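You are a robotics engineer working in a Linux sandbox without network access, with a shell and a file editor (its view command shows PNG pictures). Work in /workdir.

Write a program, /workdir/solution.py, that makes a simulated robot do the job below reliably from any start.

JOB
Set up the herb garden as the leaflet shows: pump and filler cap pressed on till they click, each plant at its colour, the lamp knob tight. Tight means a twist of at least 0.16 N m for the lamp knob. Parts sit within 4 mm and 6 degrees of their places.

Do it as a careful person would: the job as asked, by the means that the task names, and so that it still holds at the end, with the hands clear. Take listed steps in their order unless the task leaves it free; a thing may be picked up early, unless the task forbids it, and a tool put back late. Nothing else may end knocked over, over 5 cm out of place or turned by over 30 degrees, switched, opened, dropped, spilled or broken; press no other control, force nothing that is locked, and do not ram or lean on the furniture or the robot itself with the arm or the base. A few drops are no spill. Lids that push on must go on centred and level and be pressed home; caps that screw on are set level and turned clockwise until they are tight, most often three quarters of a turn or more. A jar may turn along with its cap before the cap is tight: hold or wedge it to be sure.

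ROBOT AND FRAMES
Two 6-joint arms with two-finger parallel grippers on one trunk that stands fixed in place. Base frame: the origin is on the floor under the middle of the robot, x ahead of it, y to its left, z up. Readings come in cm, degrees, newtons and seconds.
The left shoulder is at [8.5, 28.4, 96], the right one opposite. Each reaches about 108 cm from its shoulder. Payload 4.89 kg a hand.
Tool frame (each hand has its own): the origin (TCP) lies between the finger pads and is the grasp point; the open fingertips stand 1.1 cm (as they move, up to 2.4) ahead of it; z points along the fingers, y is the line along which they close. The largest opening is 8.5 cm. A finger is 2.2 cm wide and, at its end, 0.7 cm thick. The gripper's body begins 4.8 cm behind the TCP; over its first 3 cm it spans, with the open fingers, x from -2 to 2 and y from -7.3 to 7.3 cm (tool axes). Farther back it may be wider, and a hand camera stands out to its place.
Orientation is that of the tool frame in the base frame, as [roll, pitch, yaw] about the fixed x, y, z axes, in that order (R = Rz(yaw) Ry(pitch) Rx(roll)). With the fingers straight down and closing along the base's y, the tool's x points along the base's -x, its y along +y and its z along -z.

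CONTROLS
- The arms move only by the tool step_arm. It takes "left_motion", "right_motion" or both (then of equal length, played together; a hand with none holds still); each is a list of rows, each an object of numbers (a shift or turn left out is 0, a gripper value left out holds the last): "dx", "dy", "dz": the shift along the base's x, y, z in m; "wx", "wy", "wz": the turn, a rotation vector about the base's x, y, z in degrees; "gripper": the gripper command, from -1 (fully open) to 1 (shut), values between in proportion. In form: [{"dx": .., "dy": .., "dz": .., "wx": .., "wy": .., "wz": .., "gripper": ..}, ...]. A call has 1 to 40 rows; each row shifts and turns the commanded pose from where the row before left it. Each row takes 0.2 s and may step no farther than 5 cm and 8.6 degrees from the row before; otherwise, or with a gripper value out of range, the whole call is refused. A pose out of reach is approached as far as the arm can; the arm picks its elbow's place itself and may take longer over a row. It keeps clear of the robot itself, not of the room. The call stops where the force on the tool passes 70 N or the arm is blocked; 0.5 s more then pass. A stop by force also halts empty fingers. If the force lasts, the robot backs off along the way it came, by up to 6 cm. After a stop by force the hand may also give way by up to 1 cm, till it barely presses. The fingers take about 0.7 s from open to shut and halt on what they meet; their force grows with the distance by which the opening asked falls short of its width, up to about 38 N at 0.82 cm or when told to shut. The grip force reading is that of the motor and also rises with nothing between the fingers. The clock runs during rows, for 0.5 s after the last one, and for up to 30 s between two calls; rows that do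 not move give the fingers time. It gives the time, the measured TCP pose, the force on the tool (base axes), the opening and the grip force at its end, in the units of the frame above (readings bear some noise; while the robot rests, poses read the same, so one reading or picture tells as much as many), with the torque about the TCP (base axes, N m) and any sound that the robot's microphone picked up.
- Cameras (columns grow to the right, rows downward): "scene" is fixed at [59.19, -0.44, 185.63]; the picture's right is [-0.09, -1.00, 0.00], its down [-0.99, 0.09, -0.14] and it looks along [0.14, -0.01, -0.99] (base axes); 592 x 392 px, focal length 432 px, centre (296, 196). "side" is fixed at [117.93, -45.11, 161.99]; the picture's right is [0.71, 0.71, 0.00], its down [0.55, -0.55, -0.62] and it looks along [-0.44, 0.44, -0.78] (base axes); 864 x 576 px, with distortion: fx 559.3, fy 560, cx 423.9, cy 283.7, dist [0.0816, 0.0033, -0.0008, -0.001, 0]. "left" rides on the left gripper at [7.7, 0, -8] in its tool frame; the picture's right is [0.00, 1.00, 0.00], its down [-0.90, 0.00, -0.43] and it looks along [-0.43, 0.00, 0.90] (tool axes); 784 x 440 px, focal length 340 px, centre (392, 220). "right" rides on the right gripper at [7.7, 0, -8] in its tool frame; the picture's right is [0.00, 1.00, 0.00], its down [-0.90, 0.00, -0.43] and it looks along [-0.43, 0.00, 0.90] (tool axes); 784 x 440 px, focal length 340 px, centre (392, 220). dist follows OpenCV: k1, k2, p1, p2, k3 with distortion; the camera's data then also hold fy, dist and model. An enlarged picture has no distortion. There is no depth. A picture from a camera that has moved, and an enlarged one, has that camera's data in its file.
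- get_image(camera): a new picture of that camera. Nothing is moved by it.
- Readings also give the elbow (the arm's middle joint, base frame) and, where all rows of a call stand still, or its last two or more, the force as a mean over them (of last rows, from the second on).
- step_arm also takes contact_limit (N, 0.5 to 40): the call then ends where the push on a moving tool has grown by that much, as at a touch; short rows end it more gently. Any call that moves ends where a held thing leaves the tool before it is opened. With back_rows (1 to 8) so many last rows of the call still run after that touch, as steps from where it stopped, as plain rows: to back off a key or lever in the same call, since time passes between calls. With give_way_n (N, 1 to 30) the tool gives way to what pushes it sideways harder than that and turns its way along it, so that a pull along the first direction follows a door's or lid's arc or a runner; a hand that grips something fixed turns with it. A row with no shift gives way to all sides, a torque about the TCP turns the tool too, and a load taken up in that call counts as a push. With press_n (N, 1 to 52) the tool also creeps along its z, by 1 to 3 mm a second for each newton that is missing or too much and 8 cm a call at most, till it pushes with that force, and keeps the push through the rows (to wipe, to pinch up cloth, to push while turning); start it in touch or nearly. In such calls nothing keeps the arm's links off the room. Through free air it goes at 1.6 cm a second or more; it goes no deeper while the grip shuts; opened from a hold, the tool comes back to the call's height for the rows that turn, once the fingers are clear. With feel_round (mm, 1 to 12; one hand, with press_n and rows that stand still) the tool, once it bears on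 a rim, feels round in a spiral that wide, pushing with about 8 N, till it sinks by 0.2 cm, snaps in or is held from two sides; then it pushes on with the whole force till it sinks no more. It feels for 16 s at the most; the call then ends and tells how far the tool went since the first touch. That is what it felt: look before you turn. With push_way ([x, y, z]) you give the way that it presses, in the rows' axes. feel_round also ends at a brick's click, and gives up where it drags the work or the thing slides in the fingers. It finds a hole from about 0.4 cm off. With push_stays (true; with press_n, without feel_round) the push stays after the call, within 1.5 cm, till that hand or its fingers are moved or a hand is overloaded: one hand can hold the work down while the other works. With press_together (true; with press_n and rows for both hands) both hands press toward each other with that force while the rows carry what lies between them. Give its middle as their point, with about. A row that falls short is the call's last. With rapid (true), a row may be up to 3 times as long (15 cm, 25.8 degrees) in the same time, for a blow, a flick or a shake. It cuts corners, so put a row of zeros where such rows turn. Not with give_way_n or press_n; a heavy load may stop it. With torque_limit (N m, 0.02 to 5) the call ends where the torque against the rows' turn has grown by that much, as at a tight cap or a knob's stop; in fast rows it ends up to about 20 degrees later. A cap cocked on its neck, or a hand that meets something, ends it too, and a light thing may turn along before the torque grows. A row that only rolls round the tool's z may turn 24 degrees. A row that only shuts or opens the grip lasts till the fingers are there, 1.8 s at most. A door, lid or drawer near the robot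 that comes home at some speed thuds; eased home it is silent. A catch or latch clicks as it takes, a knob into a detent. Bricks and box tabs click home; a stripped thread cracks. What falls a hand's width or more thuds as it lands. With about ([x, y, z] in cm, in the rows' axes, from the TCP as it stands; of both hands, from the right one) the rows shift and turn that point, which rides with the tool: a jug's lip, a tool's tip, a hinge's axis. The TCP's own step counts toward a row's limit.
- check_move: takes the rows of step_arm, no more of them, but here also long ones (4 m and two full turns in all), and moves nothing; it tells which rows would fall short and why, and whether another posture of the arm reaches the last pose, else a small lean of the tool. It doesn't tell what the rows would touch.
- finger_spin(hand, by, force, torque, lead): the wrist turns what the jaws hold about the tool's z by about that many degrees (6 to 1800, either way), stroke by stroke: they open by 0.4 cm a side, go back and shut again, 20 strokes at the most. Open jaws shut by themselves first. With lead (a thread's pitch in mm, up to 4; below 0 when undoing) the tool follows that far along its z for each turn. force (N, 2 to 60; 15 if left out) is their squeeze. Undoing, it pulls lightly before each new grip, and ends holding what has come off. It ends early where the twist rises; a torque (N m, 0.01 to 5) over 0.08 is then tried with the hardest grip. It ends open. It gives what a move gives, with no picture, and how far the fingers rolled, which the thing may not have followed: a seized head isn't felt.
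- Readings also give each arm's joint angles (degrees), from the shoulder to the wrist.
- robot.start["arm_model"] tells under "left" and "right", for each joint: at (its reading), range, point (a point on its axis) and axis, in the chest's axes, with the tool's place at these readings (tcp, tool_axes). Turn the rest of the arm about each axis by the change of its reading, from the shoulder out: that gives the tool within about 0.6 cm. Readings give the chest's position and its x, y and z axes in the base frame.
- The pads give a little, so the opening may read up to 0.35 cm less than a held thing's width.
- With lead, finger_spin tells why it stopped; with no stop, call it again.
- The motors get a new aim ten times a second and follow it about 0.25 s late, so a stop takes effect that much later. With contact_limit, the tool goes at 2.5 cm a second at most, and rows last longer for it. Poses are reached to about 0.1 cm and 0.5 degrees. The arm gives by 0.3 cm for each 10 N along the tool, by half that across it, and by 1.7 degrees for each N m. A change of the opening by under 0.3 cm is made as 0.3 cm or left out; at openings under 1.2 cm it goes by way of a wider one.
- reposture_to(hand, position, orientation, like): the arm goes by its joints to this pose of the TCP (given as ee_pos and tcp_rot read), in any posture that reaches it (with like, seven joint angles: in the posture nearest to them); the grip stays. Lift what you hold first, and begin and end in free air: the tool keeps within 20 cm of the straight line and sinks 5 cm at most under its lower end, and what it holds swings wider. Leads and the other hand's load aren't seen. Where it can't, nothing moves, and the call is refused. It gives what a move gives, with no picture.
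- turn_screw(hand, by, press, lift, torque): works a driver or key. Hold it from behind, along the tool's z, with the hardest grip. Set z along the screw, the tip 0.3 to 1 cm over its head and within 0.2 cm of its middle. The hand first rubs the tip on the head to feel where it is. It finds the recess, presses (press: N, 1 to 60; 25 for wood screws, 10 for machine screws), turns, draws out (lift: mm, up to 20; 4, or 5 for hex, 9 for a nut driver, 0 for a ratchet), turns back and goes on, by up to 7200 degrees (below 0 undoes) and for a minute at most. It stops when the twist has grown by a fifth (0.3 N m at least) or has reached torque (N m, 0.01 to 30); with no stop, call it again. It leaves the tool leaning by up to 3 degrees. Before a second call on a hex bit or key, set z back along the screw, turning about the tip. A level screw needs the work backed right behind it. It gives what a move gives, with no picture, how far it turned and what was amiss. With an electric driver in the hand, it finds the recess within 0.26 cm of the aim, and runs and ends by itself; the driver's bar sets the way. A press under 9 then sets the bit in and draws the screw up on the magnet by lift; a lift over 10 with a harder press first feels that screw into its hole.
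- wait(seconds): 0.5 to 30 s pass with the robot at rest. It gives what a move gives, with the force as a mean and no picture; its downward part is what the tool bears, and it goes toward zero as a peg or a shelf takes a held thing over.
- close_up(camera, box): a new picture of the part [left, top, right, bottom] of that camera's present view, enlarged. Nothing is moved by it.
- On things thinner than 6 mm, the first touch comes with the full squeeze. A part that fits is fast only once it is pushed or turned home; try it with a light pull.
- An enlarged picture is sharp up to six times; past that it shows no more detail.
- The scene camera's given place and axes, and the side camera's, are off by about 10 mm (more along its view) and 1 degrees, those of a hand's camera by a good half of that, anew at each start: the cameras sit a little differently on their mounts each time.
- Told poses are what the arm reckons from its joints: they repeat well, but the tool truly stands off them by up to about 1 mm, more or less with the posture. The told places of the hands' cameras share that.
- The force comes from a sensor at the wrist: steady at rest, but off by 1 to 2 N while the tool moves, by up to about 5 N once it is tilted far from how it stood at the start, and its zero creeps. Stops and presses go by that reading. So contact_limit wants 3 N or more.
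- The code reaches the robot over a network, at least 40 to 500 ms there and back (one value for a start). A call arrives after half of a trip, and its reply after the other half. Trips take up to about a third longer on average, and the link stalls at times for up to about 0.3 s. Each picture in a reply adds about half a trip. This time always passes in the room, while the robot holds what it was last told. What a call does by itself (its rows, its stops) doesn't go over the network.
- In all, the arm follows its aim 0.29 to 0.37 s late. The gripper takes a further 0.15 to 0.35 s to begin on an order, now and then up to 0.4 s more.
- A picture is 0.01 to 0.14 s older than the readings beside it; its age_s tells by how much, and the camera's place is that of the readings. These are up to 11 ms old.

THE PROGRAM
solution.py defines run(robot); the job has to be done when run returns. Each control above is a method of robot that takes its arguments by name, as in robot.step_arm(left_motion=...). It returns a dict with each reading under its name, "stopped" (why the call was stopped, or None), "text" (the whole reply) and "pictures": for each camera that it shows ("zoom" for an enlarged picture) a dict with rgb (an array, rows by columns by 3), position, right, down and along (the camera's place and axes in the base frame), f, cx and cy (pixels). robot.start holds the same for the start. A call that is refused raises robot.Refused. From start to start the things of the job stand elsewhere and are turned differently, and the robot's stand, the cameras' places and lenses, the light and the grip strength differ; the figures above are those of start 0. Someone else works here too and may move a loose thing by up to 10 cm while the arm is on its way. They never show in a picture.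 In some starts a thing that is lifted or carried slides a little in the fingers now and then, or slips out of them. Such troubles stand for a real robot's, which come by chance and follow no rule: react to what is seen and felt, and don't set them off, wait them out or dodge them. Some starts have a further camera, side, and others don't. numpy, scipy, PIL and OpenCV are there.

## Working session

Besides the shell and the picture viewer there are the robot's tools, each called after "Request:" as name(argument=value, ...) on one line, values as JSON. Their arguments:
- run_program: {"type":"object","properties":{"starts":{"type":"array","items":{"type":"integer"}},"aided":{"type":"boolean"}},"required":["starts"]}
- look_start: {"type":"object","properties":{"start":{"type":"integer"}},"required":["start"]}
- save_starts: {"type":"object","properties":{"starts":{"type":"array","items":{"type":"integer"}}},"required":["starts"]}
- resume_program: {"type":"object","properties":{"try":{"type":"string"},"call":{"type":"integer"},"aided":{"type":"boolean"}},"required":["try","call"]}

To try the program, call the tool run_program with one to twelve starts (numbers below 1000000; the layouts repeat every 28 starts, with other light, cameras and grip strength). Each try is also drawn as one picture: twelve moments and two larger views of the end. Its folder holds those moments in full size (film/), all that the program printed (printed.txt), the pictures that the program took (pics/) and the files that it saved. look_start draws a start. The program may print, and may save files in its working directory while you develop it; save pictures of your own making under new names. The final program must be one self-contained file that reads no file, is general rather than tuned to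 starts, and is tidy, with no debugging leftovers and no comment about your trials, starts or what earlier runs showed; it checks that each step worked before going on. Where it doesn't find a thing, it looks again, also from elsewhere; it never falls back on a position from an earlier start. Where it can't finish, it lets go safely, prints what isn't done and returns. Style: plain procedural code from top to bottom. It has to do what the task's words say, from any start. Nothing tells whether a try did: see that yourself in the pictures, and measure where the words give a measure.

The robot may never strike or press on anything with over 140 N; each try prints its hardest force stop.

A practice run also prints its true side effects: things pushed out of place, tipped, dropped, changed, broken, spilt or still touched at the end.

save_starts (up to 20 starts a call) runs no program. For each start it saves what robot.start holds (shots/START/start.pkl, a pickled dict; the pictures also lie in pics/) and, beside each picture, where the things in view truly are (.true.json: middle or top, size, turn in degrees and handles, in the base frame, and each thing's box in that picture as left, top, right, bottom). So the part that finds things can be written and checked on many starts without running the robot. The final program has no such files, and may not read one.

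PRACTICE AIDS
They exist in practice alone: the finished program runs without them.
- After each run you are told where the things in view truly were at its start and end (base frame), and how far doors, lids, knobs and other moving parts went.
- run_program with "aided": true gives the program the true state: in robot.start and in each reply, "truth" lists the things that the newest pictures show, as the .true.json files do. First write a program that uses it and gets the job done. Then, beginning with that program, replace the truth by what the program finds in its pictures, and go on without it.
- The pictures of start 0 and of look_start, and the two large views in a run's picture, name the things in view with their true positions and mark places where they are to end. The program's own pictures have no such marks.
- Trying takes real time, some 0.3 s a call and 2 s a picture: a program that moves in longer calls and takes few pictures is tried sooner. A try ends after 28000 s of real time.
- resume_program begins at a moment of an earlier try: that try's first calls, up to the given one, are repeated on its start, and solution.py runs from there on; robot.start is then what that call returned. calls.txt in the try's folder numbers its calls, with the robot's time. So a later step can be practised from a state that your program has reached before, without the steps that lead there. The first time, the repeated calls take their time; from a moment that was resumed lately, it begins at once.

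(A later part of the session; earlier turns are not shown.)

```bash
cd /workdir && sed -n 1,420p solution.py
```

```text
"""Set up the herb garden in the leaflet's order.

Lengths are in cm, angles in degrees, and a pose is a 4 x 4 matrix in the base frame. Each part has a model of its
shape and colours, with the origin at the middle of its foot. A part is found by sliding that model over a picture
and measured by fitting its outline to the picture's edges.
"""
import itertools

import cv2
import numpy as np
from scipy.optimize import least_squares, linear_sum_assignment
from scipy.spatial.transform import Rotation

X, Y, Z = np.eye(3)


class Trouble(Exception):
    """A step did not go as it should."""


class Lost(Trouble):
    """A part left the fingers, or is not where it should be."""


# ---------------------------------------------------------------- geometry

def frame(position=(0, 0, 0), turn=(0, 0, 0)):
    """The pose at this position, turned by this rotation vector."""
    pose = np.eye(4)
    pose[:3, :3] = Rotation.from_rotvec(np.radians(turn)).as_matrix()
    pose[:3, 3] = position
    return pose


def upright(position, yaw=0.0):
    return frame(position, yaw * Z)


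def shifted(pose, shift):
    return frame(shift) @ pose


def turned(pose, turn, pivot):
    return frame(pivot, turn) @ frame(-np.asarray(pivot)) @ pose


def carry(pose, points):
    return np.asarray(points, float) @ pose[:3, :3].T + pose[:3, 3]


def inverse(pose):
    return np.linalg.inv(pose)


def yaw_of(pose):
    return np.degrees(np.arctan2(pose[1, 0], pose[0, 0]))


def tilt_of(pose):
    return np.degrees(np.arccos(np.clip(pose[2, 2], -1, 1)))


def fallen(pose):
    return bool(tilt_of(pose) > 40)


def difference(start, goal):
    """The shift and the turn that lead from one pose to another."""
    turn = Rotation.from_matrix(goal[:3, :3] @ start[:3, :3].T).as_rotvec()
    return goal[:3, 3] - start[:3, 3], np.degrees(turn)


def distance(pose, other):
    return np.linalg.norm(pose[:3, 3] - other[:3, 3])


def disc(radius, *heights, x=0.0, y=0.0):
    angle = np.radians(np.arange(0, 360, 7.5))
    return np.array([(x + radius * np.cos(a), y + radius * np.sin(a), z) for z in heights for a in angle])


def slab(depth, width, *heights, x=0.0, y=0.0, corner=0.0):
    """The outline of a box with rounded corners."""
    points = []
    for z in heights:
        for quarter, (sx, sy) in enumerate([(1, 1), (-1, 1), (-1, -1), (1, -1)]):
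            for a in np.radians(90 * quarter + np.linspace(0, 90, 5 if corner else 1)):
                points.append((x + sx * (depth / 2 - corner) + corner * np.cos(a),
                               y + sy * (width / 2 - corner) + corner * np.sin(a), z))
    return np.array(points)


# ---------------------------------------------------------------- the parts

TABLE_HEIGHT = 74.0
TANK_TOP, SEAT_TOP, LEDGE = 8.3, 0.8, 7.4
SOCKET_X, SOCKET_FLOOR = 8.7, 4.3
DECK_TOP, NECK_TOP, CAP_FOOT = 0.6, 2.2, 1.0
FLANGE, BASKET_TOP, PLUG_TOP, PLUG_FOOT = 4.0, 4.8, 5.6, 0.4
SHOULDER, TENON_TOP, STUD_TOP = 17.37, 19.0, 20.15
HUB_TOP, KNOB_TOP = 1.8, 1.4
BASKET_RACK_TOP, PLANT_RACK_TOP, BLOCK_TOP, HOLDER_FLOOR = 4.44, 3.44, 3.52, 0.4
RINGS = [((0, -11.5), "orange"), ((3.6, -5.8), "green"), ((-3.6, -5.8), "purple"),
         ((3.6, 5.8), "purple"), ((-3.6, 5.8), "green"), ((0, 11.5), "orange")]
RACK_HOLES = [(x, y) for y in (-6.2, 0, 6.2) for x in (-3.1, 3.1)]

CONTRAST = np.array([(0.33, 0.33, 0.33), (1.2, 0, -1.2), (-0.7, 1.4, -0.7)]).T

# A colour: its ranges of warmth, tint and brightness.
COLOURS = {
    "wood": ((0.13, 0.36), (-0.045, 0.08), (32, 260)),
    "white": ((-0.08, 0.08), (-0.07, 0.07), (88, 400)),
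    "grey": ((-0.07, 0.06), (-0.07, 0.07), (36, 115)),
    "black": ((-0.10, 0.22), (-0.07, 0.06), (-50, 50)),
    "hollow": ((-0.10, 0.25), (-0.07, 0.07), (-50, 92)),
    "blue": ((-1, -0.13), (-0.25, 0.15), (10, 400)),
    "rack": ((-0.12, 0.08), (0.06, 0.28), (10, 120)),
    "green": ((-0.12, 0.2), (0.25, 1), (15, 400)),
    "purple": ((-0.15, 0.13), (-1, -0.14), (15, 400)),
    "orange": ((0.24, 1), (-0.2, -0.01), (40, 400)),
    "soil": ((0.07, 0.195), (-0.09, 0.004), (5, 95)),
    "glass": ((-0.04, 0.145), (-0.02, 0.1), (45, 170)),
    "metal": ((-0.04, 0.17), (-0.05, 0.05), (45, 400)),
}

# A look: convex pieces from the lowest to the highest, each with its colour and with what counts in a picture, its
# area or its edge. After a slash comes what counts once the part has fallen over; a dash leaves the piece out.
PLUG = [(np.r_[disc(0.74, 0), disc(1.0, 2.8), disc(1.1, PLUG_TOP)], "soil", "area edge")]
LEAF = np.array([(0.1, 0, -0.1), (0.45, 0.28, 0), (0.45, -0.28, 0), (1, 0, 0.1)])
LOOKS = {
    "leaflet": [(np.r_[slab(0, 42, 0.4), slab(0, 42, 10.4, x=5)], "white", "area edge"),
                (np.r_[slab(0, 44, 9.4, x=4.5), slab(0, 44, 28.5, x=14)], None, "")],
    "tank": [(slab(3.4, 3.95, 0, TANK_TOP, x=SOCKET_X), "white", "area"),
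             (slab(14, 30, 0.1, TANK_TOP, corner=0.6), "white", "area edge"),
             (slab(1.47, 2.11, TANK_TOP, x=SOCKET_X), "hollow", "area edge"),
             (disc(2.0, SEAT_TOP), "hollow", "edge")],
    "deck": [(slab(13, 29, DECK_TOP), "grey", "area")]
    + [(disc(2.55, DECK_TOP, x=x, y=y), colour, "area edge") for (x, y), colour in RINGS]
    + [(disc(1.75, DECK_TOP, x=x, y=y), None, "") for (x, y), _ in RINGS]
    + [(disc(1.85, DECK_TOP, NECK_TOP + 0.3), None, "")],
    "basket rack": [(slab(12.35, 18.93, 0, BASKET_RACK_TOP, corner=0.6), "rack", "edge"),
                    (slab(12.35, 18.93, BASKET_RACK_TOP, corner=0.6), "rack", "area")]
    + [(disc(1.9, BASKET_RACK_TOP, BASKET_RACK_TOP + 0.8, x=x, y=y), None, "") for x, y in RACK_HOLES],
    "plant rack": [(slab(12.35, 18.93, 0, PLANT_RACK_TOP, corner=0.6), "rack", "edge"),
                   (slab(12.35, 18.93, PLANT_RACK_TOP, corner=0.6), "rack", "area")]
    + [(disc(1.2, PLANT_RACK_TOP, 6, x=x, y=y), None, "") for x, y in RACK_HOLES],
    "block": [(slab(6.76, 6.76, 0, BLOCK_TOP, corner=0.6), "rack", "area edge"),
              (slab(1.9, 2.3, BLOCK_TOP, STUD_TOP), None, "")],
    "pump": [(np.r_[disc(1.8, 0.05, 3.15), disc(1.6, 3.35)], "black", "area edge")]
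    + [(carry(frame(turn=yaw * Z), slab(0, 0.95, 1.4, 2.0, x=-1.75)), "blue", "-/area") for yaw in range(-60, 61, 30)]
    + [(disc(0.4, 3.35, 4.33), "blue", "area edge")],
    "cap": [(disc(1.5, 0), "blue", "/edge"), (np.r_[disc(1.83, 0.03, 1.32), disc(1.68, 1.47)], "blue", "area edge")],
    "basket": [(np.r_[disc(1.05, 0), disc(1.5, FLANGE)], "white", "area/area edge"),
               (disc(1.8, FLANGE, BASKET_TOP), "white", "area edge"),
               (disc(1.3, BASKET_TOP), None, "")],
    "seed plug": PLUG,
    "basil": PLUG + [(carry(upright(height * Z, yaw), LEAF * size), "purple", "area")
                     for height, yaw, size in [(7.5, 0, 1.9), (7.5, 180, 1.9), (8.7, 90, 1.65), (8.7, 270, 1.65)]],
    "rosemary": PLUG + [(np.r_[disc(0.8, 6.8), disc(0.6, 10.8)], "green", "/area")],
    "dome": [(np.r_[disc(2.17, 0, 3.1), disc(1.8, 3.7)], "glass", "edge/area edge"),
             (disc(1.9, 3.6), "glass", "area/")],
    "post": [(slab(1.42, 2.0, 0, SHOULDER), "metal", "edge/area edge"), (slab(1.42, 2.0, SHOULDER), "white", "edge"),
             (slab(1.0, 1.4, SHOULDER, TENON_TOP), "grey", "edge"), (slab(1.0, 1.4, TENON_TOP), "white", "edge"),
             (disc(0.3, TENON_TOP + 0.15, STUD_TOP), "metal", "edge"),
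             (np.r_[slab(1.42, 2.0, SHOULDER), slab(1.0, 1.4, TENON_TOP)], "metal", "area/-")],
    "lamp": [(slab(5.6, 23, 0.2, 1.4, x=-8.7, corner=0.5), "white", "area"),
             (slab(5, 2.6, 0.2, 1.6, x=-3.9), "white", "area"),
             (slab(3.0, 3.4, 0.1, HUB_TOP - 0.05, corner=0.4), "white", "area"),
             (slab(1.06, 1.46, HUB_TOP), "hollow", "area edge")]
    + [(slab(3.22, 0.2, 1.6, x=-8.7, y=y), "hollow", "edge") for y in np.arange(-9, 9.1, 1.2)],
    "knob": [(disc(1.38, 0.1, KNOB_TOP), "black", "area edge"), (disc(0.32, KNOB_TOP), "black", "edge")],
}
LOOKS["full rack"] = LOOKS["basket rack"] + [(points + (x, y, HOLDER_FLOOR), colour, use)
                                             for x, y in RACK_HOLES for points, colour, use in LOOKS["basket"][1:]]

# The turn after which a thing looks the same again. Things that are not listed are round.
PERIODS = {"leaflet": 180, "tank": 180, "deck": 180, "basket rack": 180, "plant rack": 180, "block": 90, "post": 180,
           "lamp": 360, "basil": 180}
KEYED = ("deck", "post", "lamp")

# How a part that has fallen over may lie: its tilt, its roll, and the height of its origin.
RESTS = {"pump": [(90, 0, 1.8), (141, 0, 3.6)], "cap": [(180, 0, 1.47), (90, 0, 1.83)],
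         "basket": [(79.4, 0, 1.03), (180, 0, 4.8)], "seed plug": [(88, 0, 0.9)], "rosemary": [(88, 0, 0.9)],
         "basil": [(85, 45, 0.8), (85, 135, 0.8)], "dome": [(180, 0, 3.7), (90, 0, 2.17)],
         "post": [(90, 0, 0.71), (90, 90, 1.0)], "knob": [(90, 0, 1.38)]}

# The tilts at which a long part is looked for that has come to lean on something.
PROPPED = {"seed plug": (55,), "rosemary": (25, 55), "basil": (25, 55), "post": (50, 62)}

# The room that a part takes: boxes as middle x, y, half depth, half width, added radius, foot and top.
SOLIDS = {
    "leaflet": [(x + 8, 0, 8, 21, 0, 0, 2 * x + 4) for x in np.arange(0, 14, 2.0)],
    "tank": [(x, 0, 0.4, 15, 0, 0, TANK_TOP) for x in (-6.6, 6.6)]
    + [(0, y, 7, 0.4, 0, 0, TANK_TOP) for y in (-14.6, 14.6)] + [(SOCKET_X, 0, 1.7, 2, 0, 0, TANK_TOP)],
    "deck": [(0, 0, 6.5, 14.5, 0, 0, DECK_TOP), (0, 0, 0, 0, 1.5, 0, NECK_TOP)],
    "basket rack": [(0, 0, 6.2, 9.5, 0, 0, BASKET_RACK_TOP)],
    "plant rack": [(0, 0, 6.2, 9.5, 0, 0, PLANT_RACK_TOP)],
    "block": [(0, 0, 2.8, 2.8, 0.6, 0, BLOCK_TOP)],
    "pump": [(0, 0, 0, 0, 1.8, 0, 3.35), (0, 0, 0, 0, 0.4, 3.35, 4.35)],
    "cap": [(0, 0, 0, 0, 1.83, 0, 1.5)],
    "basket": [(0, 0, 0, 0, 1.4, 0, FLANGE), (0, 0, 0, 0, 1.8, FLANGE, BASKET_TOP)],
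    "seed plug": [(0, 0, 0, 0, 1.1, 0, PLUG_TOP)],
    "basil": [(0, 0, 0, 0, 1.1, 0, PLUG_TOP), (0, 0, 0, 0, 1.8, 7.2, 8.8)],
    "rosemary": [(0, 0, 0, 0, 1.1, 0, PLUG_TOP), (0, 0, 0, 0, 0.9, PLUG_TOP, 10.6)],
    "dome": [(0, 0, 0, 0, 2.2, 0, 3.7)],
    "post": [(0, 0, 0.7, 1.0, 0, 0, TENON_TOP), (0, 0, 0, 0, 0.3, TENON_TOP, STUD_TOP)],
    "lamp": [(-8.7, 0, 2.8, 11.5, 0, 0, 1.6), (-3.7, 0, 2.3, 1.3, 0, 0, 1.6), (0, 0, 1.5, 1.7, 0, 0, HUB_TOP)],
    "knob": [(0, 0, 0, 0, 1.4, 0, KNOB_TOP)],
}

# What is known so far.
now = {}        # the robot and its latest readings
things = {}     # name: pose of each thing that stands somewhere
stands_on = {}  # name: the thing that it stands on or in, unless that is the table
sunk = {}       # name: how far its origin lies under the surface round it
held = {}       # hand: the name of the part that it holds, its width, and its pose in the tool frame (grip)
gains = {}      # camera: factors that even out its colour cast and brightness
mounts = {}     # camera: shift and turn by which it sits off its told place
levels = {}     # hand: by how much it reads heights too high, judged by the table
table = {}      # its front, left and right edge


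def kind(name):
    """'basket 3' is a 'basket'."""
    return name.rstrip(" 0123456789")


# ---------------------------------------------------------------- pictures

def project(view, points, mount=None):
    """The pixels at which the view shows these points."""
    mount = mounts.get(view["camera"], np.zeros(6)) if mount is None else mount
    local = (carry(view["from_base"], points) - mount[:3]) @ frame(turn=mount[3:])[:3, :3].T
    return local[..., :2] / np.maximum(local[..., 2:], 0.5) * view["f"] + view["centre"]


def eye(view):
    return carry(inverse(view["from_base"]), mounts.get(view["camera"], np.zeros(6))[:3])


def fingertip(width):
    """How far the fingertips stand ahead of the TCP at this opening."""
    return np.sqrt(5.715 ** 2 - (width / 2 - 0.6) ** 2) - 3.28


def fill(image, pixels, value=1):
    hull = cv2.convexHull(np.clip(pixels, -8000, 8000).astype(np.float32))
    cv2.fillConvexPoly(image, np.round(hull * 8).astype(np.int32), value, shift=3)


def make_view(camera, shown):
    """A picture, ready for measuring: even colours, the camera's data, and a mask of what the fingers leave free."""
    u, _, v = np.linalg.svd(np.array([shown["right"], shown["down"], shown["along"]], float))
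    place = frame(shown["position"] - levels.get(camera, 0) * Z)
    place[:3, :3] = (u @ v).T
    rgb = cv2.GaussianBlur(np.asarray(shown["rgb"], np.float32), (0, 0), 0.7)
    if camera not in gains:
        red, green, blue = rgb.reshape(-1, 3).T + 1
        wood = (red > 1.1 * green) & (red < 1.5 * green) & (green > 1.25 * blue) & (green > 50)
        gains[camera] = np.array([125, 97, 65]) / np.median(rgb.reshape(-1, 3)[wood], axis=0)
    view = {"camera": camera, "from_base": inverse(place), "f": shown["f"],
            "centre": np.array([shown["cx"], shown["cy"]]) - 0.5,
            "rgb": rgb * gains[camera].astype(np.float32), "free": np.ones(rgb.shape[:2], np.uint8)}
    if camera != "scene":
        half, tip = now[camera + "_width"] / 2, fingertip(now[camera + "_width"])
        margin = 0.12 if camera in mounts else 0.8
        pad = [(half, tip), (half + 0.7, tip), (half + 1.3, tip - 0.7), (half + 1.3, tip - 4), (half, tip - 4)]
        link = [(half + 0.2, tip - 3.9), (half + 3.2, tip - 4.5), (7, -6.5), (0.7, -6.5)]
        for side in (-1, 1):
            for shape, depth in ((pad, 1.1), (link, 1.5)):
                points = [(x, side * (y + dy), z + margin) for y, z in shape for dy in (-margin, margin)
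                          for x in (-depth - margin, depth + margin)]
                fill(view["free"], project(view, carry(tool(camera), points)), 0)
    return view


def picture(camera):
    return make_view(camera, now["robot"].get_image(camera=camera)["pictures"][camera])


def outline(name, pose, margin=0.0):
    """Points all over the surface of a thing's solids."""
    points = []
    for x, y, hx, hy, radius, foot, top in SOLIDS[kind(name)]:
        heights = np.linspace(foot, top + margin, int((top - foot) / 2) + 2)
        rim = disc(radius + margin, 0)[::4] if radius + margin else np.zeros((1, 3))
        for px in np.linspace(x - hx, x + hx, int(np.ceil(hx)) + 1):
            for py in np.linspace(y - hy, y + hy, int(np.ceil(hy)) + 1):
                points += [rim + (px, py, z) for z in heights]
    return carry(pose, np.concatenate(points))


def without(view, names):
    """The view with these known things, and what the hands hold, blanked out."""
    free, in_hand = view["free"].copy(), [(held[hand]["name"], part_pose(hand)) for hand in held]
    for name, pose in [(name, things[name]) for name in names] + in_hand:
        for points, _, _ in LOOKS[kind(name)]:
            fill(free, project(view, carry(pose, points)), 0)
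    return {**view, "free": free}


def likeness(rgb, colour):
    """How well each pixel has this colour, from 0 to 1."""
    red, green, blue = np.moveaxis(rgb, -1, 0)
    total = red + green + blue + 15
    values = ((red - blue) / total, (2 * green - red - blue) / total, total / 3 - 5)
    result = np.ones(total.shape, np.float32)
    for value, (low, high), soft in zip(values, COLOURS[colour], (0.04, 0.04, 14)):
        result *= np.clip(np.minimum(value - low, high - value) / soft + 0.5, 0, 1)
    return result


def pieces(look, pose, floor):
    """The pieces of a look, in the part's frame, as far as they stand above the floor that hides the rest."""
    for points, colour, use in look[::-1] if tilt_of(pose) > 160 else look:
        heights, use = carry(pose, points)[:, 2], use.split("/")[-fallen(pose)]
        if heights.max() > floor + 0.2 and use != "-":
            yield points + np.outer(np.maximum(floor - heights, 0), pose[2, :3]), colour, use


def top_view(view, corner, size, per_cm):
    """The picture laid out on a level plane (rows along x, columns along y), and where it is valid."""
    grid = np.mgrid[0:size[0], 0:size[1], 0:1].transpose(1, 2, 3, 0)[:, :, 0] / per_cm + corner
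    pixels = project(view, grid).astype(np.float32)
    return (cv2.remap(view["rgb"], pixels, None, cv2.INTER_LINEAR),
            cv2.remap(view["free"], pixels, None, cv2.INTER_NEAREST).astype(np.float32))


def slide(view, look, poses, reach, floor, ground):
    """Slide the look, in each of these poses, over the view. Gives the best score and pose at every shift."""
    middle, camera = poses[0][:3, 3], eye(view)
    main = next(carry(poses[0], points) for points, _, use in pieces(look, poses[0], floor) if "area" in use)
    level = min(main[:, 2].max(), camera[2] - 4)
    per_cm = float(np.clip(70 / np.ptp(main, axis=0).max(), 3, 8 if max(reach) < 20 else 5))
    drawn = []
    for pose in poses:
        rays = [(carry(pose, points) - camera, colour, use) for points, colour, use in pieces(look, pose, floor)]
        drawn.append([((camera + ray * (level - camera[2]) / np.minimum(ray[:, 2:], -3) - middle)[:, :2] * per_cm,
                       colour, use) for ray, colour, use in rays])
    band = max(2, int(0.8 * per_cm))
    spots = np.concatenate([spots for shapes in drawn for spots, _, use in shapes if "area" in use])
    low = np.floor(spots.min(axis=0)).astype(int) - band - 1
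    size = np.ceil(spots.max(axis=0)).astype(int) + band + 2 - low
    steps = np.round(np.array(reach) * per_cm).astype(int)
    rgb, valid = top_view(view, np.r_[middle[:2] + (low - steps) / per_cm, level], size + 2 * steps, per_cm)
    colours = sorted({colour for _, colour, use in drawn[0] if "area" in use})
    masks = {colour: likeness(rgb, colour) * valid for colour in colours + [ground] * bool(ground)}

    def mean(colour, area):
        area = area.astype(np.float32)
        seen = cv2.matchTemplate(valid, area, cv2.TM_CCORR)
        return cv2.matchTemplate(masks[colour], area, cv2.TM_CCORR) / np.maximum(seen, 0.5 * area.sum() + 1)

    scores = []
    kernel = cv2.getStructuringElement(cv2.MORPH_ELLIPSE, (2 * band + 1, 2 * band + 1))
    for shapes in drawn:
        labels = np.zeros(size, np.uint8)
        for spots, colour, use in shapes:
            fill(labels, (spots - low)[:, ::-1], colours.index(colour) + 1 if "area" in use else 99)
        total, weights = 0.0, 1e-6
        for label, colour in enumerate(colours, 1):
            inside = (labels == label).astype(np.uint8)
            around = (cv2.dilate(inside, kernel) > inside) & (labels < 99)
            weight = inside.sum() ** 0.25
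            total, weights = total + weight * (mean(colour, inside) - mean(colour, around)), weights + weight
        score = total / weights
        if ground:
            body = (labels > 0).astype(np.uint8)
            score = score * (0.4 + 0.6 * mean(ground, cv2.dilate(body, kernel) > body))
        scores.append(score)
    return np.max(scores, axis=0), np.argmax(scores, axis=0), steps, per_cm


def search(view, look, poses, reach, floor=0.0, ground=None, count=1):
    """The places within reach of these poses where the view shows the look best, each as score and pose."""
    scores, best, steps, per_cm = slide(view, look, poses, reach, floor, ground)
    found = []
    for _ in range(count):
        peak = np.unravel_index(np.argmax(scores), scores.shape)
        shift = np.r_[(peak - steps) / per_cm, 0]
        if max(reach) > 2 and np.linalg.norm(shift) > 1:
            found += search(view, look, [shifted(pose, shift) for pose in poses], (2, 2), floor, ground)
        else:
            found.append((float(scores[peak]), shifted(poses[best[peak]], shift)))
        cv2.circle(scores, (int(peak[1]), int(peak[0])), int(3 * per_cm), -1, -1)
    return sorted(found, key=lambda entry: -entry[0])


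def nearest_edges(view, pixels, normals, colour, span):
    """How far out along each normal, within the span, a thing of this colour ends, and whether an edge shows there."""
    offsets = np.arange(-span - 2, span + 2.1, 0.5)
    lines = pixels[:, None] + offsets[None, :, None] * normals[:, None]
    rgb = np.mean([cv2.remap(view["rgb"], (lines + aside * normals[:, None, ::-1] * (1, -1)).astype(np.float32), None,
                             cv2.INTER_LINEAR, borderMode=cv2.BORDER_REPLICATE) for aside in (-1.3, 0, 1.3)], axis=0)
    change = np.linalg.norm((rgb[:, 2:] - rgb[:, :-2]) @ CONTRAST, axis=2)
    before, at, after = change[:, 2:-4], change[:, 3:-3], change[:, 4:-2]
    like = likeness(rgb, colour)
    merit = np.sqrt(at) * (0.15 + 0.25 * like[:, :-8] + np.maximum(like[:, :-8] - like[:, 8:], 0))
    merit *= (at >= before) * (at >= after) * np.exp(-0.5 * (offsets[4:-4] / span) ** 2)
    best = np.arange(len(pixels)), np.argmax(merit, axis=1)
    fine = 0.25 * (before - after)[best] / np.minimum((before - 2 * at + after)[best], -1e-6)
    return offsets[4:-4][best[1]] + np.clip(fine, -0.25, 0.25), (at[best] > 3) & (merit[best] > 0)


def edges(view, look, pose, floor, leeway):
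    """Points on the look's outlines, their outward directions in the picture, and the nearest edges that it shows.

    Also gives for each point whether an edge was seen, and the size of a cm in pixels there."""
    shapes = [(points, cv2.convexHull(project(view, carry(pose, points)).astype(np.float32), returnPoints=False)[:, 0],
               colour, use) for points, colour, use in pieces(look, pose, floor)]
    rims = [project(view, carry(pose, points[hull])).astype(np.float32) for points, hull, _, _ in shapes]
    rows = []
    for index, (points, hull, colour, use) in enumerate(shapes):
        if "edge" not in use or len(hull) < 3:
            continue
        free = view["free"].copy()
        for other, (_, _, other_colour, other_use) in enumerate(shapes):
            if other > index and other_use != "area" or other < index and other_colour == colour and "area" in use:
                fill(free, rims[other], 0)
        sides = np.roll(rims[index], -1, axis=0) - rims[index]
```

Request:
run_program(starts=[168,169,170,171,172,173,174,175,176,177], aided=false)

```text
start 168: the program ran to its end; ended at 1137 s after 363 calls; force stops 0; side effects: none; picture: runs/063_start168/film.png
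truly, at the start (base frame, cm): garden tank middle [89.2, 4.0, 78.1], turned -85.0 degrees; planting deck middle [69.6, 4.8, 75.1], turned -88.0 degrees; grow basket middle [71.7, 41.4, 76.9], turned -116.0 degrees; purple basil seedling middle [95.5, 42.8, 78.8], turned -73.0 degrees; grow basket middle [69.0, 35.8, 76.9], turned -116.0 degrees; purple basil seedling middle [93.1, 29.1, 78.8], turned -23.0 degrees; grow basket middle [66.3, 30.2, 76.9], turned -116.0 degrees; rosemary seedling middle [99.1, 30.9, 79.9], turned 27.0 degrees; grow basket middle [77.3, 38.7, 76.9], turned -116.0 degrees; rosemary seedling middle [91.3, 35.1, 79.9], turned 77.0 degrees; grow basket middle [74.6, 33.1, 76.9], turned -116.0 degrees; seed plug middle [89.6, 41.0, 77.2], turned 127.0 degrees; grow basket middle [71.9, 27.5, 76.9], turned -116.0 degrees; seed plug middle [97.3, 36.8, 77.2], turned 177.0 degrees; clear dome middle [90.4, -17.7, 75.8], turned -64.0 degrees; clear dome middle [98.4, -26.5, 75.8], turned -104.0 degrees
truly, at the end (base frame, cm): garden tank middle [73.4, 0.9, 78.1], turned -90.0 degrees; planting deck middle [71.7, 0.8, 82.5], turned -90.0 degrees; grow basket middle [68.1, 6.6, 80.5], turned -120.0 degrees; purple basil seedling middle [75.3, 6.6, 82.8], turned 8.0 degrees; grow basket middle [68.2, -5.0, 80.5], turned -133.0 degrees; purple basil seedling middle [68.1, -5.0, 82.8], turned -42.0 degrees; grow basket middle [71.7, -10.7, 80.5], turned -46.0 degrees; rosemary seedling middle [75.2, -5.1, 83.9], turned 41.0 degrees; grow basket middle [71.8, 12.3, 80.5], turned -30.0 degrees; rosemary seedling middle [68.1, 6.7, 83.9], turned 90.0 degrees; grow basket middle [75.4, 6.6, 80.5], turned -135.0 degrees; seed plug middle [71.6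, -10.7, 81.2], turned 125.0 degrees; grow basket middle [75.3, -5.0, 80.5], turned -143.0 degrees; seed plug middle [71.8, 12.4, 81.2], turned 175.0 degrees; clear dome middle [71.7, 12.4, 83.8], turned -65.0 degrees; clear dome middle [71.7, -10.7, 83.8], turned -105.0 degrees
The herb garden is set up.

start 169: the program ran to its end; ended at 1189 s after 358 calls; force stops 0; side effects: none; picture: runs/063_start169/film.png
truly, at the start (base frame, cm): garden tank middle [90.7, 2.9, 78.1], turned -79.0 degrees; planting deck middle [68.5, 8.5, 75.1], turned -90.0 degrees; grow basket middle [73.8, 45.3, 76.9], turned -105.0 degrees; purple basil seedling middle [95.9, 38.6, 78.8], turned -93.0 degrees; grow basket middle [72.1, 39.3, 76.9], turned -105.0 degrees; purple basil seedling middle [89.0, 26.6, 78.8], turned -43.0 degrees; grow basket middle [70.5, 33.4, 76.9], turned -105.0 degrees; rosemary seedling middle [95.2, 26.2, 79.9], turned 7.0 degrees; grow basket middle [79.7, 43.7, 76.9], turned -105.0 degrees; rosemary seedling middle [89.3, 32.7, 79.9], turned 57.0 degrees; grow basket middle [78.1, 37.7, 76.9], turned -105.0 degrees; seed plug middle [89.7, 38.9, 77.2], turned 107.0 degrees; grow basket middle [76.5, 31.7, 76.9], turned -105.0 degrees; seed plug middle [95.5, 32.4, 77.2], turned 157.0 degrees; clear dome middle [93.9, -18.1, 75.8], turned -93.0 degrees; clear dome middle [91.0, -25.9, 75.8], turned -119.0 degrees
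truly, at the end (base frame, cm): garden tank middle [74.7, -0.3, 78.1], turned -89.0 degrees; planting deck middle [73.1, -0.3, 82.5], turned -89.0 degrees; grow basket middle [69.4, 5.4, 80.5], turned -105.0 degrees; purple basil seedling middle [76.5, 5.5, 82.8], turned -14.0 degrees; grow basket middle [69.7, -6.2, 80.5], turned -134.0 degrees; purple basil seedling middle [69.6, -6.1, 82.8], turned -33.0 degrees; grow basket middle [73.3, -11.7, 80.5], turned -51.0 degrees; rosemary seedling middle [76.8, -6.1, 83.9], turned 11.0 degrees; grow basket middle [73.0, 11.2, 80.5], turned 165.0 degrees; rosemary seedling middle [69.4, 5.4, 83.9], turned 60.0 degrees; grow basket middle [76.6, 5.5, 80.5], turned -135.0 degrees; seed plug middle [73.4, -11.7, 81.2], turned 110.0 degrees; grow basket middle [76.8, -6.1, 80.5], turned -148.0 degrees; seed plug middle [73.0, 11.2, 81.2], turned 161.0 degrees; clear dome middle [73.3, -11.7, 83.8], turned -93.0 degrees; clear dome middle [73.0, 11.2, 83.8], turned -118.0 degrees
The herb garden is set up.

start 170: the program ran to its end; ended at 1181 s after 410 calls; force stops 0; side effects: none; picture: runs/063_start170/film.png
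truly, at the start (base frame, cm): garden tank middle [91.6, 5.2, 78.1], turned -92.0 degrees; planting deck middle [68.8, 3.2, 75.1], turned -88.0 degrees; grow basket middle [70.3, 45.0, 76.9], turned -88.0 degrees; purple basil seedling middle [93.0, 42.9, 78.8], turned -83.0 degrees; grow basket middle [70.5, 38.8, 76.9], turned -88.0 degrees; purple basil seedling middle [88.2, 29.9, 78.8], turned -33.0 degrees; grow basket middle [70.8, 32.6, 76.9], turned -88.0 degrees; rosemary seedling middle [94.4, 30.6, 79.9], turned 17.0 degrees; grow basket middle [76.4, 45.2, 76.9], turned -88.0 degrees; rosemary seedling middle [87.5, 36.1, 79.9], turned 67.0 degrees; grow basket middle [76.7, 39.1, 76.9], turned -88.0 degrees; seed plug middle [86.8, 42.2, 77.2], turned 117.0 degrees; grow basket middle [77.0, 32.9, 76.9], turned -88.0 degrees; seed plug middle [93.7, 36.8, 77.2], turned 167.0 degrees; clear dome middle [93.7, -18.9, 75.8], turned -106.0 degrees; clear dome middle [91.8, -29.5, 75.8], turned -91.0 degrees
truly, at the end (base frame, cm): garden tank middle [72.6, 2.6, 78.1], turned -90.0 degrees; planting deck middle [70.9, 2.6, 82.5], turned -90.0 degrees; grow basket middle [67.4, 8.4, 80.5], turned -90.0 degrees; purple basil seedling middle [74.6, 8.4, 82.8], turned -3.0 degrees; grow basket middle [67.4, -3.2, 80.5], turned -47.0 degrees; purple basil seedling middle [67.3, -3.3, 82.8], turned -26.0 degrees; grow basket middle [70.9, -8.9, 80.5], turned -136.0 degrees; rosemary seedling middle [74.4, -3.4, 83.9], turned 10.0 degrees; grow basket middle [71.0, 14.1, 80.5], turned 0.0 degrees; rosemary seedling middle [67.4, 8.4, 83.9], turned 60.0 degrees; grow basket middle [74.6, 8.4, 80.5], turned -45.0 degrees; seed plug middle [70.8, -8.9,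 81.2], turned 109.0 degrees; grow basket middle [74.5, -3.3, 80.5], turned -31.0 degrees; seed plug middle [71.0, 14.0, 81.2], turned 160.0 degrees; clear dome middle [70.9, -8.9, 83.8], turned -106.0 degrees; clear dome middle [71.0, 14.1, 83.8], turned -91.0 degrees
basil 2: it slipped out of the fingers
lamp: the fingers met something on their way down to the lamp
The herb garden is set up.

start 171: the program ran to its end; ended at 1024 s after 354 calls; force stops 0; side effects: none; picture: runs/063_start171/film.png
truly, at the start (base frame, cm): garden tank middle [89.4, 5.1, 78.1], turned -90.0 degrees; planting deck middle [72.2, 1.0, 75.1], turned -91.0 degrees; grow basket middle [67.7, 37.4, 76.9], turned -64.0 degrees; purple basil seedling middle [95.8, 43.8, 78.8], turned -81.0 degrees; grow basket middle [70.3, 31.8, 76.9], turned -64.0 degrees; purple basil seedling middle [91.5, 30.6, 78.8], turned -31.0 degrees; grow basket middle [73.0, 26.2, 76.9], turned -64.0 degrees; rosemary seedling middle [97.6, 31.6, 79.9], turned 19.0 degrees; grow basket middle [73.2, 40.0, 76.9], turned -64.0 degrees; rosemary seedling middle [90.6, 36.8, 79.9], turned 69.0 degrees; grow basket middle [75.9, 34.5, 76.9], turned -64.0 degrees; seed plug middle [89.6, 42.9, 77.2], turned 119.0 degrees; grow basket middle [78.6, 28.9, 76.9], turned -64.0 degrees; seed plug middle [96.7, 37.7, 77.2], turned 169.0 degrees; clear dome middle [95.7, -17.4, 75.8], turned -81.0 degrees; clear dome middle [94.6, -29.8, 75.8], turned -108.0 degrees
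truly, at the end (base frame, cm): garden tank middle [74.9, -1.8, 78.1], turned -91.0 degrees; planting deck middle [73.2, -1.8, 82.5], turned -90.0 degrees; grow basket middle [69.7, 3.9, 80.5], turned -61.0 degrees; purple basil seedling middle [76.8, 3.9, 82.8], turned -2.0 degrees; grow basket middle [69.6, -7.6, 80.5], turned -45.0 degrees; purple basil seedling middle [69.5, -7.6, 82.8], turned -26.0 degrees; grow basket middle [73.1, -13.4, 80.5], turned -135.0 degrees; rosemary seedling middle [76.6, -7.7, 83.9], turned 10.0 degrees; grow basket middle [73.3, 9.6, 80.5], turned -151.0 degrees; rosemary seedling middle [69.6, 3.9, 83.9], turned 59.0 degrees; grow basket middle [76.9, 3.9, 80.5], turned -44.0 degrees; seed plug middle [73.0, -13.4, 81.2], turned 125.0 degrees; grow basket middle [76.7, -7.7, 80.5], turned -32.0 degrees; seed plug middle [73.4, 9.6, 81.2], turned 174.0 degrees; clear dome middle [73.1, -13.4, 83.8], turned -80.0 degrees; clear dome middle [73.3, 9.6, 83.8], turned -108.0 degrees
The herb garden is set up.

start 172: the program ran to its end; ended at 1026 s after 355 calls; force stops 0; side effects: none; picture: runs/063_start172/film.png
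truly, at the start (base frame, cm): garden tank middle [93.0, 3.8, 78.1], turned -85.0 degrees; planting deck middle [73.1, 1.3, 75.1], turned -96.0 degrees; grow basket middle [65.7, 36.4, 76.9], turned -85.0 degrees; purple basil seedling middle [89.9, 41.3, 78.8], turned -83.0 degrees; grow basket middle [66.2, 30.2, 76.9], turned -85.0 degrees; purple basil seedling middle [85.3, 28.3, 78.8], turned -33.0 degrees; grow basket middle [66.7, 24.0, 76.9], turned -85.0 degrees; rosemary seedling middle [91.5, 29.0, 79.9], turned 17.0 degrees; grow basket middle [71.8, 36.9, 76.9], turned -85.0 degrees; rosemary seedling middle [84.5, 34.4, 79.9], turned 67.0 degrees; grow basket middle [72.4, 30.7, 76.9], turned -85.0 degrees; seed plug middle [83.8, 40.6, 77.2], turned 117.0 degrees; grow basket middle [72.9, 24.5, 76.9], turned -85.0 degrees; seed plug middle [90.7, 35.2, 77.2], turned 167.0 degrees; clear dome middle [94.2, -16.0, 75.8], turned -80.0 degrees; clear dome middle [93.0, -25.4, 75.8], turned -115.0 degrees
truly, at the end (base frame, cm): garden tank middle [74.4, -0.5, 78.1], turned -90.0 degrees; planting deck middle [72.7, -0.5, 82.5], turned -90.0 degrees; grow basket middle [69.1, 5.3, 80.5], turned -90.0 degrees; purple basil seedling middle [76.2, 5.2, 82.8], turned -1.0 degrees; grow basket middle [69.1, -6.3, 80.5], turned -45.0 degrees; purple basil seedling middle [69.0, -6.3, 82.8], turned -48.0 degrees; grow basket middle [72.6, -12.0, 80.5], turned -135.0 degrees; rosemary seedling middle [76.2, -6.4, 83.9], turned 10.0 degrees; grow basket middle [72.7, 11.0, 80.5], turned -1.0 degrees; rosemary seedling middle [69.0, 5.4, 83.9], turned 60.0 degrees; grow basket middle [76.2, 5.2, 80.5], turned -45.0 degrees; seed plug middle [72.7, -12.0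, 81.2], turned 109.0 degrees; grow basket middle [76.2, -6.4, 80.5], turned -31.0 degrees; seed plug middle [72.8, 11.0, 81.2], turned 160.0 degrees; clear dome middle [72.7, 11.0, 83.8], turned -80.0 degrees; clear dome middle [72.7, -12.1, 83.8], turned -116.0 degrees
The herb garden is set up.

start 173: the program ran to its end; ended at 1037 s after 354 calls; force stops 0; side effects: none; picture: runs/063_start173/film.png
truly, at the start (base frame, cm): garden tank middle [91.0, 4.0, 78.1], turned -91.0 degrees; planting deck middle [71.0, 3.1, 75.1], turned -85.0 degrees; grow basket middle [70.2, 36.8, 76.9], turned -94.0 degrees; purple basil seedling middle [92.4, 37.0, 78.8], turned -91.0 degrees; grow basket middle [69.7, 30.6, 76.9], turned -94.0 degrees; purple basil seedling middle [85.9, 24.8, 78.8], turned -41.0 degrees; grow basket middle [69.3, 24.4, 76.9], turned -94.0 degrees; rosemary seedling middle [92.1, 24.6, 79.9], turned 9.0 degrees; grow basket middle [76.4, 36.3, 76.9], turned -94.0 degrees; rosemary seedling middle [86.1, 31.0, 79.9], turned 59.0 degrees; grow basket middle [75.9, 30.2, 76.9], turned -94.0 degrees; seed plug middle [86.2, 37.2, 77.2], turned 109.0 degrees; grow basket middle [75.5, 24.0, 76.9], turned -94.0 degrees; seed plug middle [92.3, 30.8, 77.2], turned 159.0 degrees; clear dome middle [92.9, -17.9, 75.8], turned -105.0 degrees; clear dome middle [92.9, -26.0, 75.8], turned -100.0 degrees
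truly, at the end (base frame, cm): garden tank middle [73.7, 0.3, 78.1], turned -92.0 degrees; planting deck middle [72.0, 0.4, 82.5], turned -92.0 degrees; grow basket middle [68.5, 6.3, 80.5], turned -92.0 degrees; purple basil seedling middle [75.9, 5.9, 82.8], turned 0.0 degrees; grow basket middle [68.3, -5.3, 80.5], turned -138.0 degrees; purple basil seedling middle [68.3, -5.3, 82.8], turned -32.0 degrees; grow basket middle [71.7, -11.0, 80.5], turned -49.0 degrees; rosemary seedling middle [75.4, -5.6, 83.9], turned 10.0 degrees; grow basket middle [72.3, 11.9, 80.5], turned 178.0 degrees; rosemary seedling middle [68.5, 6.2, 83.9], turned 89.0 degrees; grow basket middle [75.8, 6.0, 80.5], turned -137.0 degrees; seed plug middle [71.6, -11.0, 81.2], turned 108.0 degrees; grow basket middle [75.4, -5.5, 80.5], turned -151.0 degrees; seed plug middle [72.3, 11.9, 81.2], turned 159.0 degrees; clear dome middle [71.8, -11.0, 83.8], turned -107.0 degrees; clear dome middle [72.3, 12.0, 83.8], turned -103.0 degrees
The herb garden is set up.

start 174: the program ran to its end; ended at 1030 s after 354 calls; force stops 0; side effects: none; picture: runs/063_start174/film.png
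truly, at the start (base frame, cm): garden tank middle [90.3, 2.0, 78.1], turned -91.0 degrees; planting deck middle [71.4, 5.5, 75.1], turned -95.0 degrees; grow basket middle [66.1, 40.5, 76.9], turned -83.0 degrees; purple basil seedling middle [93.9, 41.8, 78.8], turned -114.0 degrees; grow basket middle [66.9, 34.4, 76.9], turned -83.0 degrees; purple basil seedling middle [83.1, 33.1, 78.8], turned -64.0 degrees; grow basket middle [67.7, 28.2, 76.9], turned -83.0 degrees; rosemary seedling middle [88.8, 30.5, 79.9], turned -14.0 degrees; grow basket middle [72.3, 41.3, 76.9], turned -83.0 degrees; rosemary seedling middle [85.7, 38.7, 79.9], turned 36.0 degrees; grow basket middle [73.0, 35.1, 76.9], turned -83.0 degrees; seed plug middle [88.2, 44.3, 77.2], turned 86.0 degrees; grow basket middle [73.8, 29.0, 76.9], turned -83.0 degrees; seed plug middle [91.3, 36.1, 77.2], turned 136.0 degrees; clear dome middle [94.3, -17.8, 75.8], turned -75.0 degrees; clear dome middle [91.3, -30.2, 75.8], turned -66.0 degrees
truly, at the end (base frame, cm): garden tank middle [74.3, -1.0, 78.1], turned -90.0 degrees; planting deck middle [72.6, -1.1, 82.5], turned -90.0 degrees; grow basket middle [69.1, 4.7, 80.5], turned -90.0 degrees; purple basil seedling middle [76.2, 4.8, 82.8], turned -180.0 degrees; grow basket middle [69.1, -6.9, 80.5], turned -44.0 degrees; purple basil seedling middle [69.1, -6.8, 82.8], turned -32.0 degrees; grow basket middle [72.7, -12.6, 80.5], turned -134.0 degrees; rosemary seedling middle [76.2, -6.9, 83.9], turned -20.0 degrees; grow basket middle [72.7, 10.4, 80.5], turned 179.0 degrees; rosemary seedling middle [69.0, 4.7, 83.9], turned 31.0 degrees; grow basket middle [76.3, 4.8, 80.5], turned -44.0 degrees; seed plug middle [72.7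, -12.6, 81.2], turned 80.0 degrees; grow basket middle [76.3, -6.9, 80.5], turned -30.0 degrees; seed plug middle [72.6, 10.4, 81.2], turned 130.0 degrees; clear dome middle [72.7, 10.4, 83.8], turned -75.0 degrees; clear dome middle [72.8, -12.6, 83.8], turned -66.0 degrees
The herb garden is set up.

start 175: the program ran to its end; ended at 1004 s after 352 calls; force stops 0; side effects: none; picture: runs/063_start175/film.png
truly, at the start (base frame, cm): garden tank middle [90.9, 3.1, 78.1], turned -80.0 degrees; planting deck middle [69.7, 1.3, 75.1], turned -94.0 degrees; grow basket middle [65.8, 41.6, 76.9], turned -84.0 degrees; purple basil seedling middle [89.3, 39.4, 78.8], turned -73.0 degrees; grow basket middle [66.5, 35.4, 76.9], turned -84.0 degrees; purple basil seedling middle [87.0, 25.7, 78.8], turned -23.0 degrees; grow basket middle [67.1, 29.2, 76.9], turned -84.0 degrees; rosemary seedling middle [92.9, 27.6, 79.9], turned 27.0 degrees; grow basket middle [72.0, 42.2, 76.9], turned -84.0 degrees; rosemary seedling middle [85.2, 31.7, 79.9], turned 77.0 degrees; grow basket middle [72.7, 36.1, 76.9], turned -84.0 degrees; seed plug middle [83.3, 37.6, 77.2], turned 127.0 degrees; grow basket middle [73.3, 29.9, 76.9], turned -84.0 degrees; seed plug middle [91.1, 33.5, 77.2], turned 177.0 degrees; clear dome middle [94.3, -18.9, 75.8], turned -77.0 degrees; clear dome middle [93.2, -29.3, 75.8], turned -91.0 degrees
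truly, at the end (base frame, cm): garden tank middle [73.4, 1.1, 78.1], turned -89.0 degrees; planting deck middle [71.7, 1.0, 82.5], turned -89.0 degrees; grow basket middle [68.0, 6.8, 80.5], turned -89.0 degrees; purple basil seedling middle [75.2, 6.9, 82.8], turned 1.0 degrees; grow basket middle [68.2, -4.8, 80.5], turned -44.0 degrees; purple basil seedling middle [68.1, -4.8, 82.8], turned -45.0 degrees; grow basket middle [71.8, -10.5, 80.5], turned -134.0 degrees; rosemary seedling middle [75.3, -4.8, 83.9], turned 41.0 degrees; grow basket middle [71.5, 12.6, 80.5], turned -180.0 degrees; rosemary seedling middle [68.0, 6.8, 83.9], turned 91.0 degrees; grow basket middle [75.3, 6.9, 80.5], turned -44.0 degrees; seed plug middle [71.8, -10.5, 81.2], turned 133.0 degrees; grow basket middle [75.3, -4.7, 80.5], turned -30.0 degrees; seed plug middle [71.5, 12.6, 81.2], turned 175.0 degrees; clear dome middle [71.6, 12.6, 83.8], turned -74.0 degrees; clear dome middle [71.8, -10.4, 83.8], turned -91.0 degrees
The herb garden is set up.

start 176: the program ran to its end; ended at 793 s after 240 calls; force stops 0; side effects: none; picture: runs/063_start176/film.png
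truly, at the start (base frame, cm): garden tank middle [91.3, 5.0, 78.1], turned -85.0 degrees; planting deck middle [68.1, 3.9, 75.1], turned -90.0 degrees; grow basket middle [66.5, 42.7, 76.9], turned -91.0 degrees; purple basil seedling middle [92.9, 40.1, 78.8], turned -106.0 degrees; grow basket middle [66.4, 36.5, 76.9], turned -91.0 degrees; purple basil seedling middle [83.5, 30.0, 78.8], turned -56.0 degrees; grow basket middle [66.2, 30.3, 76.9], turned -91.0 degrees; rosemary seedling middle [89.4, 28.2, 79.9], turned -6.0 degrees; grow basket middle [72.7, 42.6, 76.9], turned -91.0 degrees; rosemary seedling middle [85.2, 35.9, 79.9], turned 44.0 degrees; grow basket middle [72.6, 36.4, 76.9], turned -91.0 degrees; seed plug middle [87.0, 41.9, 77.2], turned 94.0 degrees; grow basket middle [72.4, 30.2, 76.9], turned -91.0 degrees; seed plug middle [91.2, 34.2, 77.2], turned 144.0 degrees; clear dome middle [91.1, -18.3, 75.8], turned -109.0 degrees; clear dome middle [95.8, -27.5, 75.8], turned -103.0 degrees
truly, at the end (base frame, cm): garden tank middle [74.2, 0.3, 78.1], turned -90.0 degrees; planting deck middle [72.5, 0.3, 82.5], turned -90.0 degrees; grow basket middle [68.8, 6.0, 80.5], turned -90.0 degrees; purple basil seedling middle [93.0, 39.7, 78.8], turned -100.0 degrees; grow basket middle [68.9, -5.5, 80.5], turned -135.0 degrees; purple basil seedling middle [68.9, -5.5, 82.8], turned -47.0 degrees; grow basket middle [72.5, -11.2, 80.5], turned -45.0 degrees; rosemary seedling middle [89.4, 28.2, 79.9], turned -6.0 degrees; grow basket middle [72.5, 11.7, 80.5], turned 0.0 degrees; rosemary seedling middle [85.2, 35.9, 79.9], turned 44.0 degrees; grow basket middle [76.1, 6.1, 80.5], turned -135.0 degrees; seed plug middle [87.0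, 41.9, 77.2], turned 94.0 degrees; grow basket middle [76.1, -5.5, 80.5], turned -149.0 degrees; seed plug middle [91.2, 34.2, 77.2], turned 144.0 degrees; clear dome middle [91.1, -18.3, 75.8], turned -109.0 degrees; clear dome middle [95.8, -27.5, 75.8], turned -103.0 degrees
basil 2: it slipped out of the fingers
basil 2: it was not found again
basil 2: the right camera cannot be brought over the place
basil 2: the right camera cannot be brought over the place
basil 2: the right camera cannot be brought over the place
basil 2: the right camera cannot be brought over the place
basil 2: the right camera cannot be brought over the place
basil 2: the right camera cannot be brought over the place
Stopped: the basil 2 could not be put in its place. Not done: the plants, the domes, the post, the lamp, the knob.

start 177: the program ran to its end; ended at 1118 s after 392 calls; force stops 0; side effects: none; picture: runs/063_start177/film.png
truly, at the start (base frame, cm): garden tank middle [89.9, 3.4, 78.1], turned -90.0 degrees; planting deck middle [68.9, 9.3, 75.1], turned -89.0 degrees; grow basket middle [66.3, 42.2, 76.9], turned -67.0 degrees; purple basil seedling middle [93.6, 42.6, 78.8], turned -85.0 degrees; grow basket middle [68.7, 36.5, 76.9], turned -67.0 degrees; purple basil seedling middle [88.5, 29.8, 78.8], turned -35.0 degrees; grow basket middle [71.2, 30.8, 76.9], turned -67.0 degrees; rosemary seedling middle [94.7, 30.3, 79.9], turned 15.0 degrees; grow basket middle [72.0, 44.6, 76.9], turned -67.0 degrees; rosemary seedling middle [88.0, 35.9, 79.9], turned 65.0 degrees; grow basket middle [74.4, 38.9, 76.9], turned -67.0 degrees; seed plug middle [87.4, 42.1, 77.2], turned 115.0 degrees; grow basket middle [76.9, 33.2, 76.9],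 turned -67.0 degrees; seed plug middle [94.1, 36.5, 77.2], turned 165.0 degrees; clear dome middle [92.9, -16.2, 75.8], turned -107.0 degrees; clear dome middle [94.1, -26.1, 75.8], turned -104.0 degrees
truly, at the end (base frame, cm): garden tank middle [78.3, 9.5, 78.1], turned -81.0 degrees; planting deck middle [76.6, 9.3, 82.5], turned -81.0 degrees; grow basket middle [72.1, 14.5, 80.5], turned -63.0 degrees; purple basil seedling middle [79.3, 15.7, 82.8], turned -4.0 degrees; grow basket middle [74.0, 3.1, 80.5], turned -37.0 degrees; purple basil seedling middle [74.0, 3.1, 82.8], turned -22.0 degrees; grow basket middle [78.4, -2.0, 80.5], turned -125.0 degrees; rosemary seedling middle [81.0, 4.1, 83.9], turned 19.0 degrees; grow basket middle [74.8, 20.7, 80.5], turned 24.0 degrees; rosemary seedling middle [72.0, 14.5, 83.9], turned 89.0 degrees; grow basket middle [79.3, 15.6, 80.5], turned -36.0 degrees; seed plug middle [78.4, -2.1, 81.2], turned 118.0 degrees; grow basket middle [81.1, 4.1, 80.5], turned -21.0 degrees; seed plug middle [74.8, 20.7, 81.2], turned 170.0 degrees; clear dome middle [78.4, -2.0, 83.8], turned -97.0 degrees; clear dome middle [74.8, 20.7, 83.8], turned -96.0 degrees
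deck: it slipped out of the fingers
The herb garden is set up.
```

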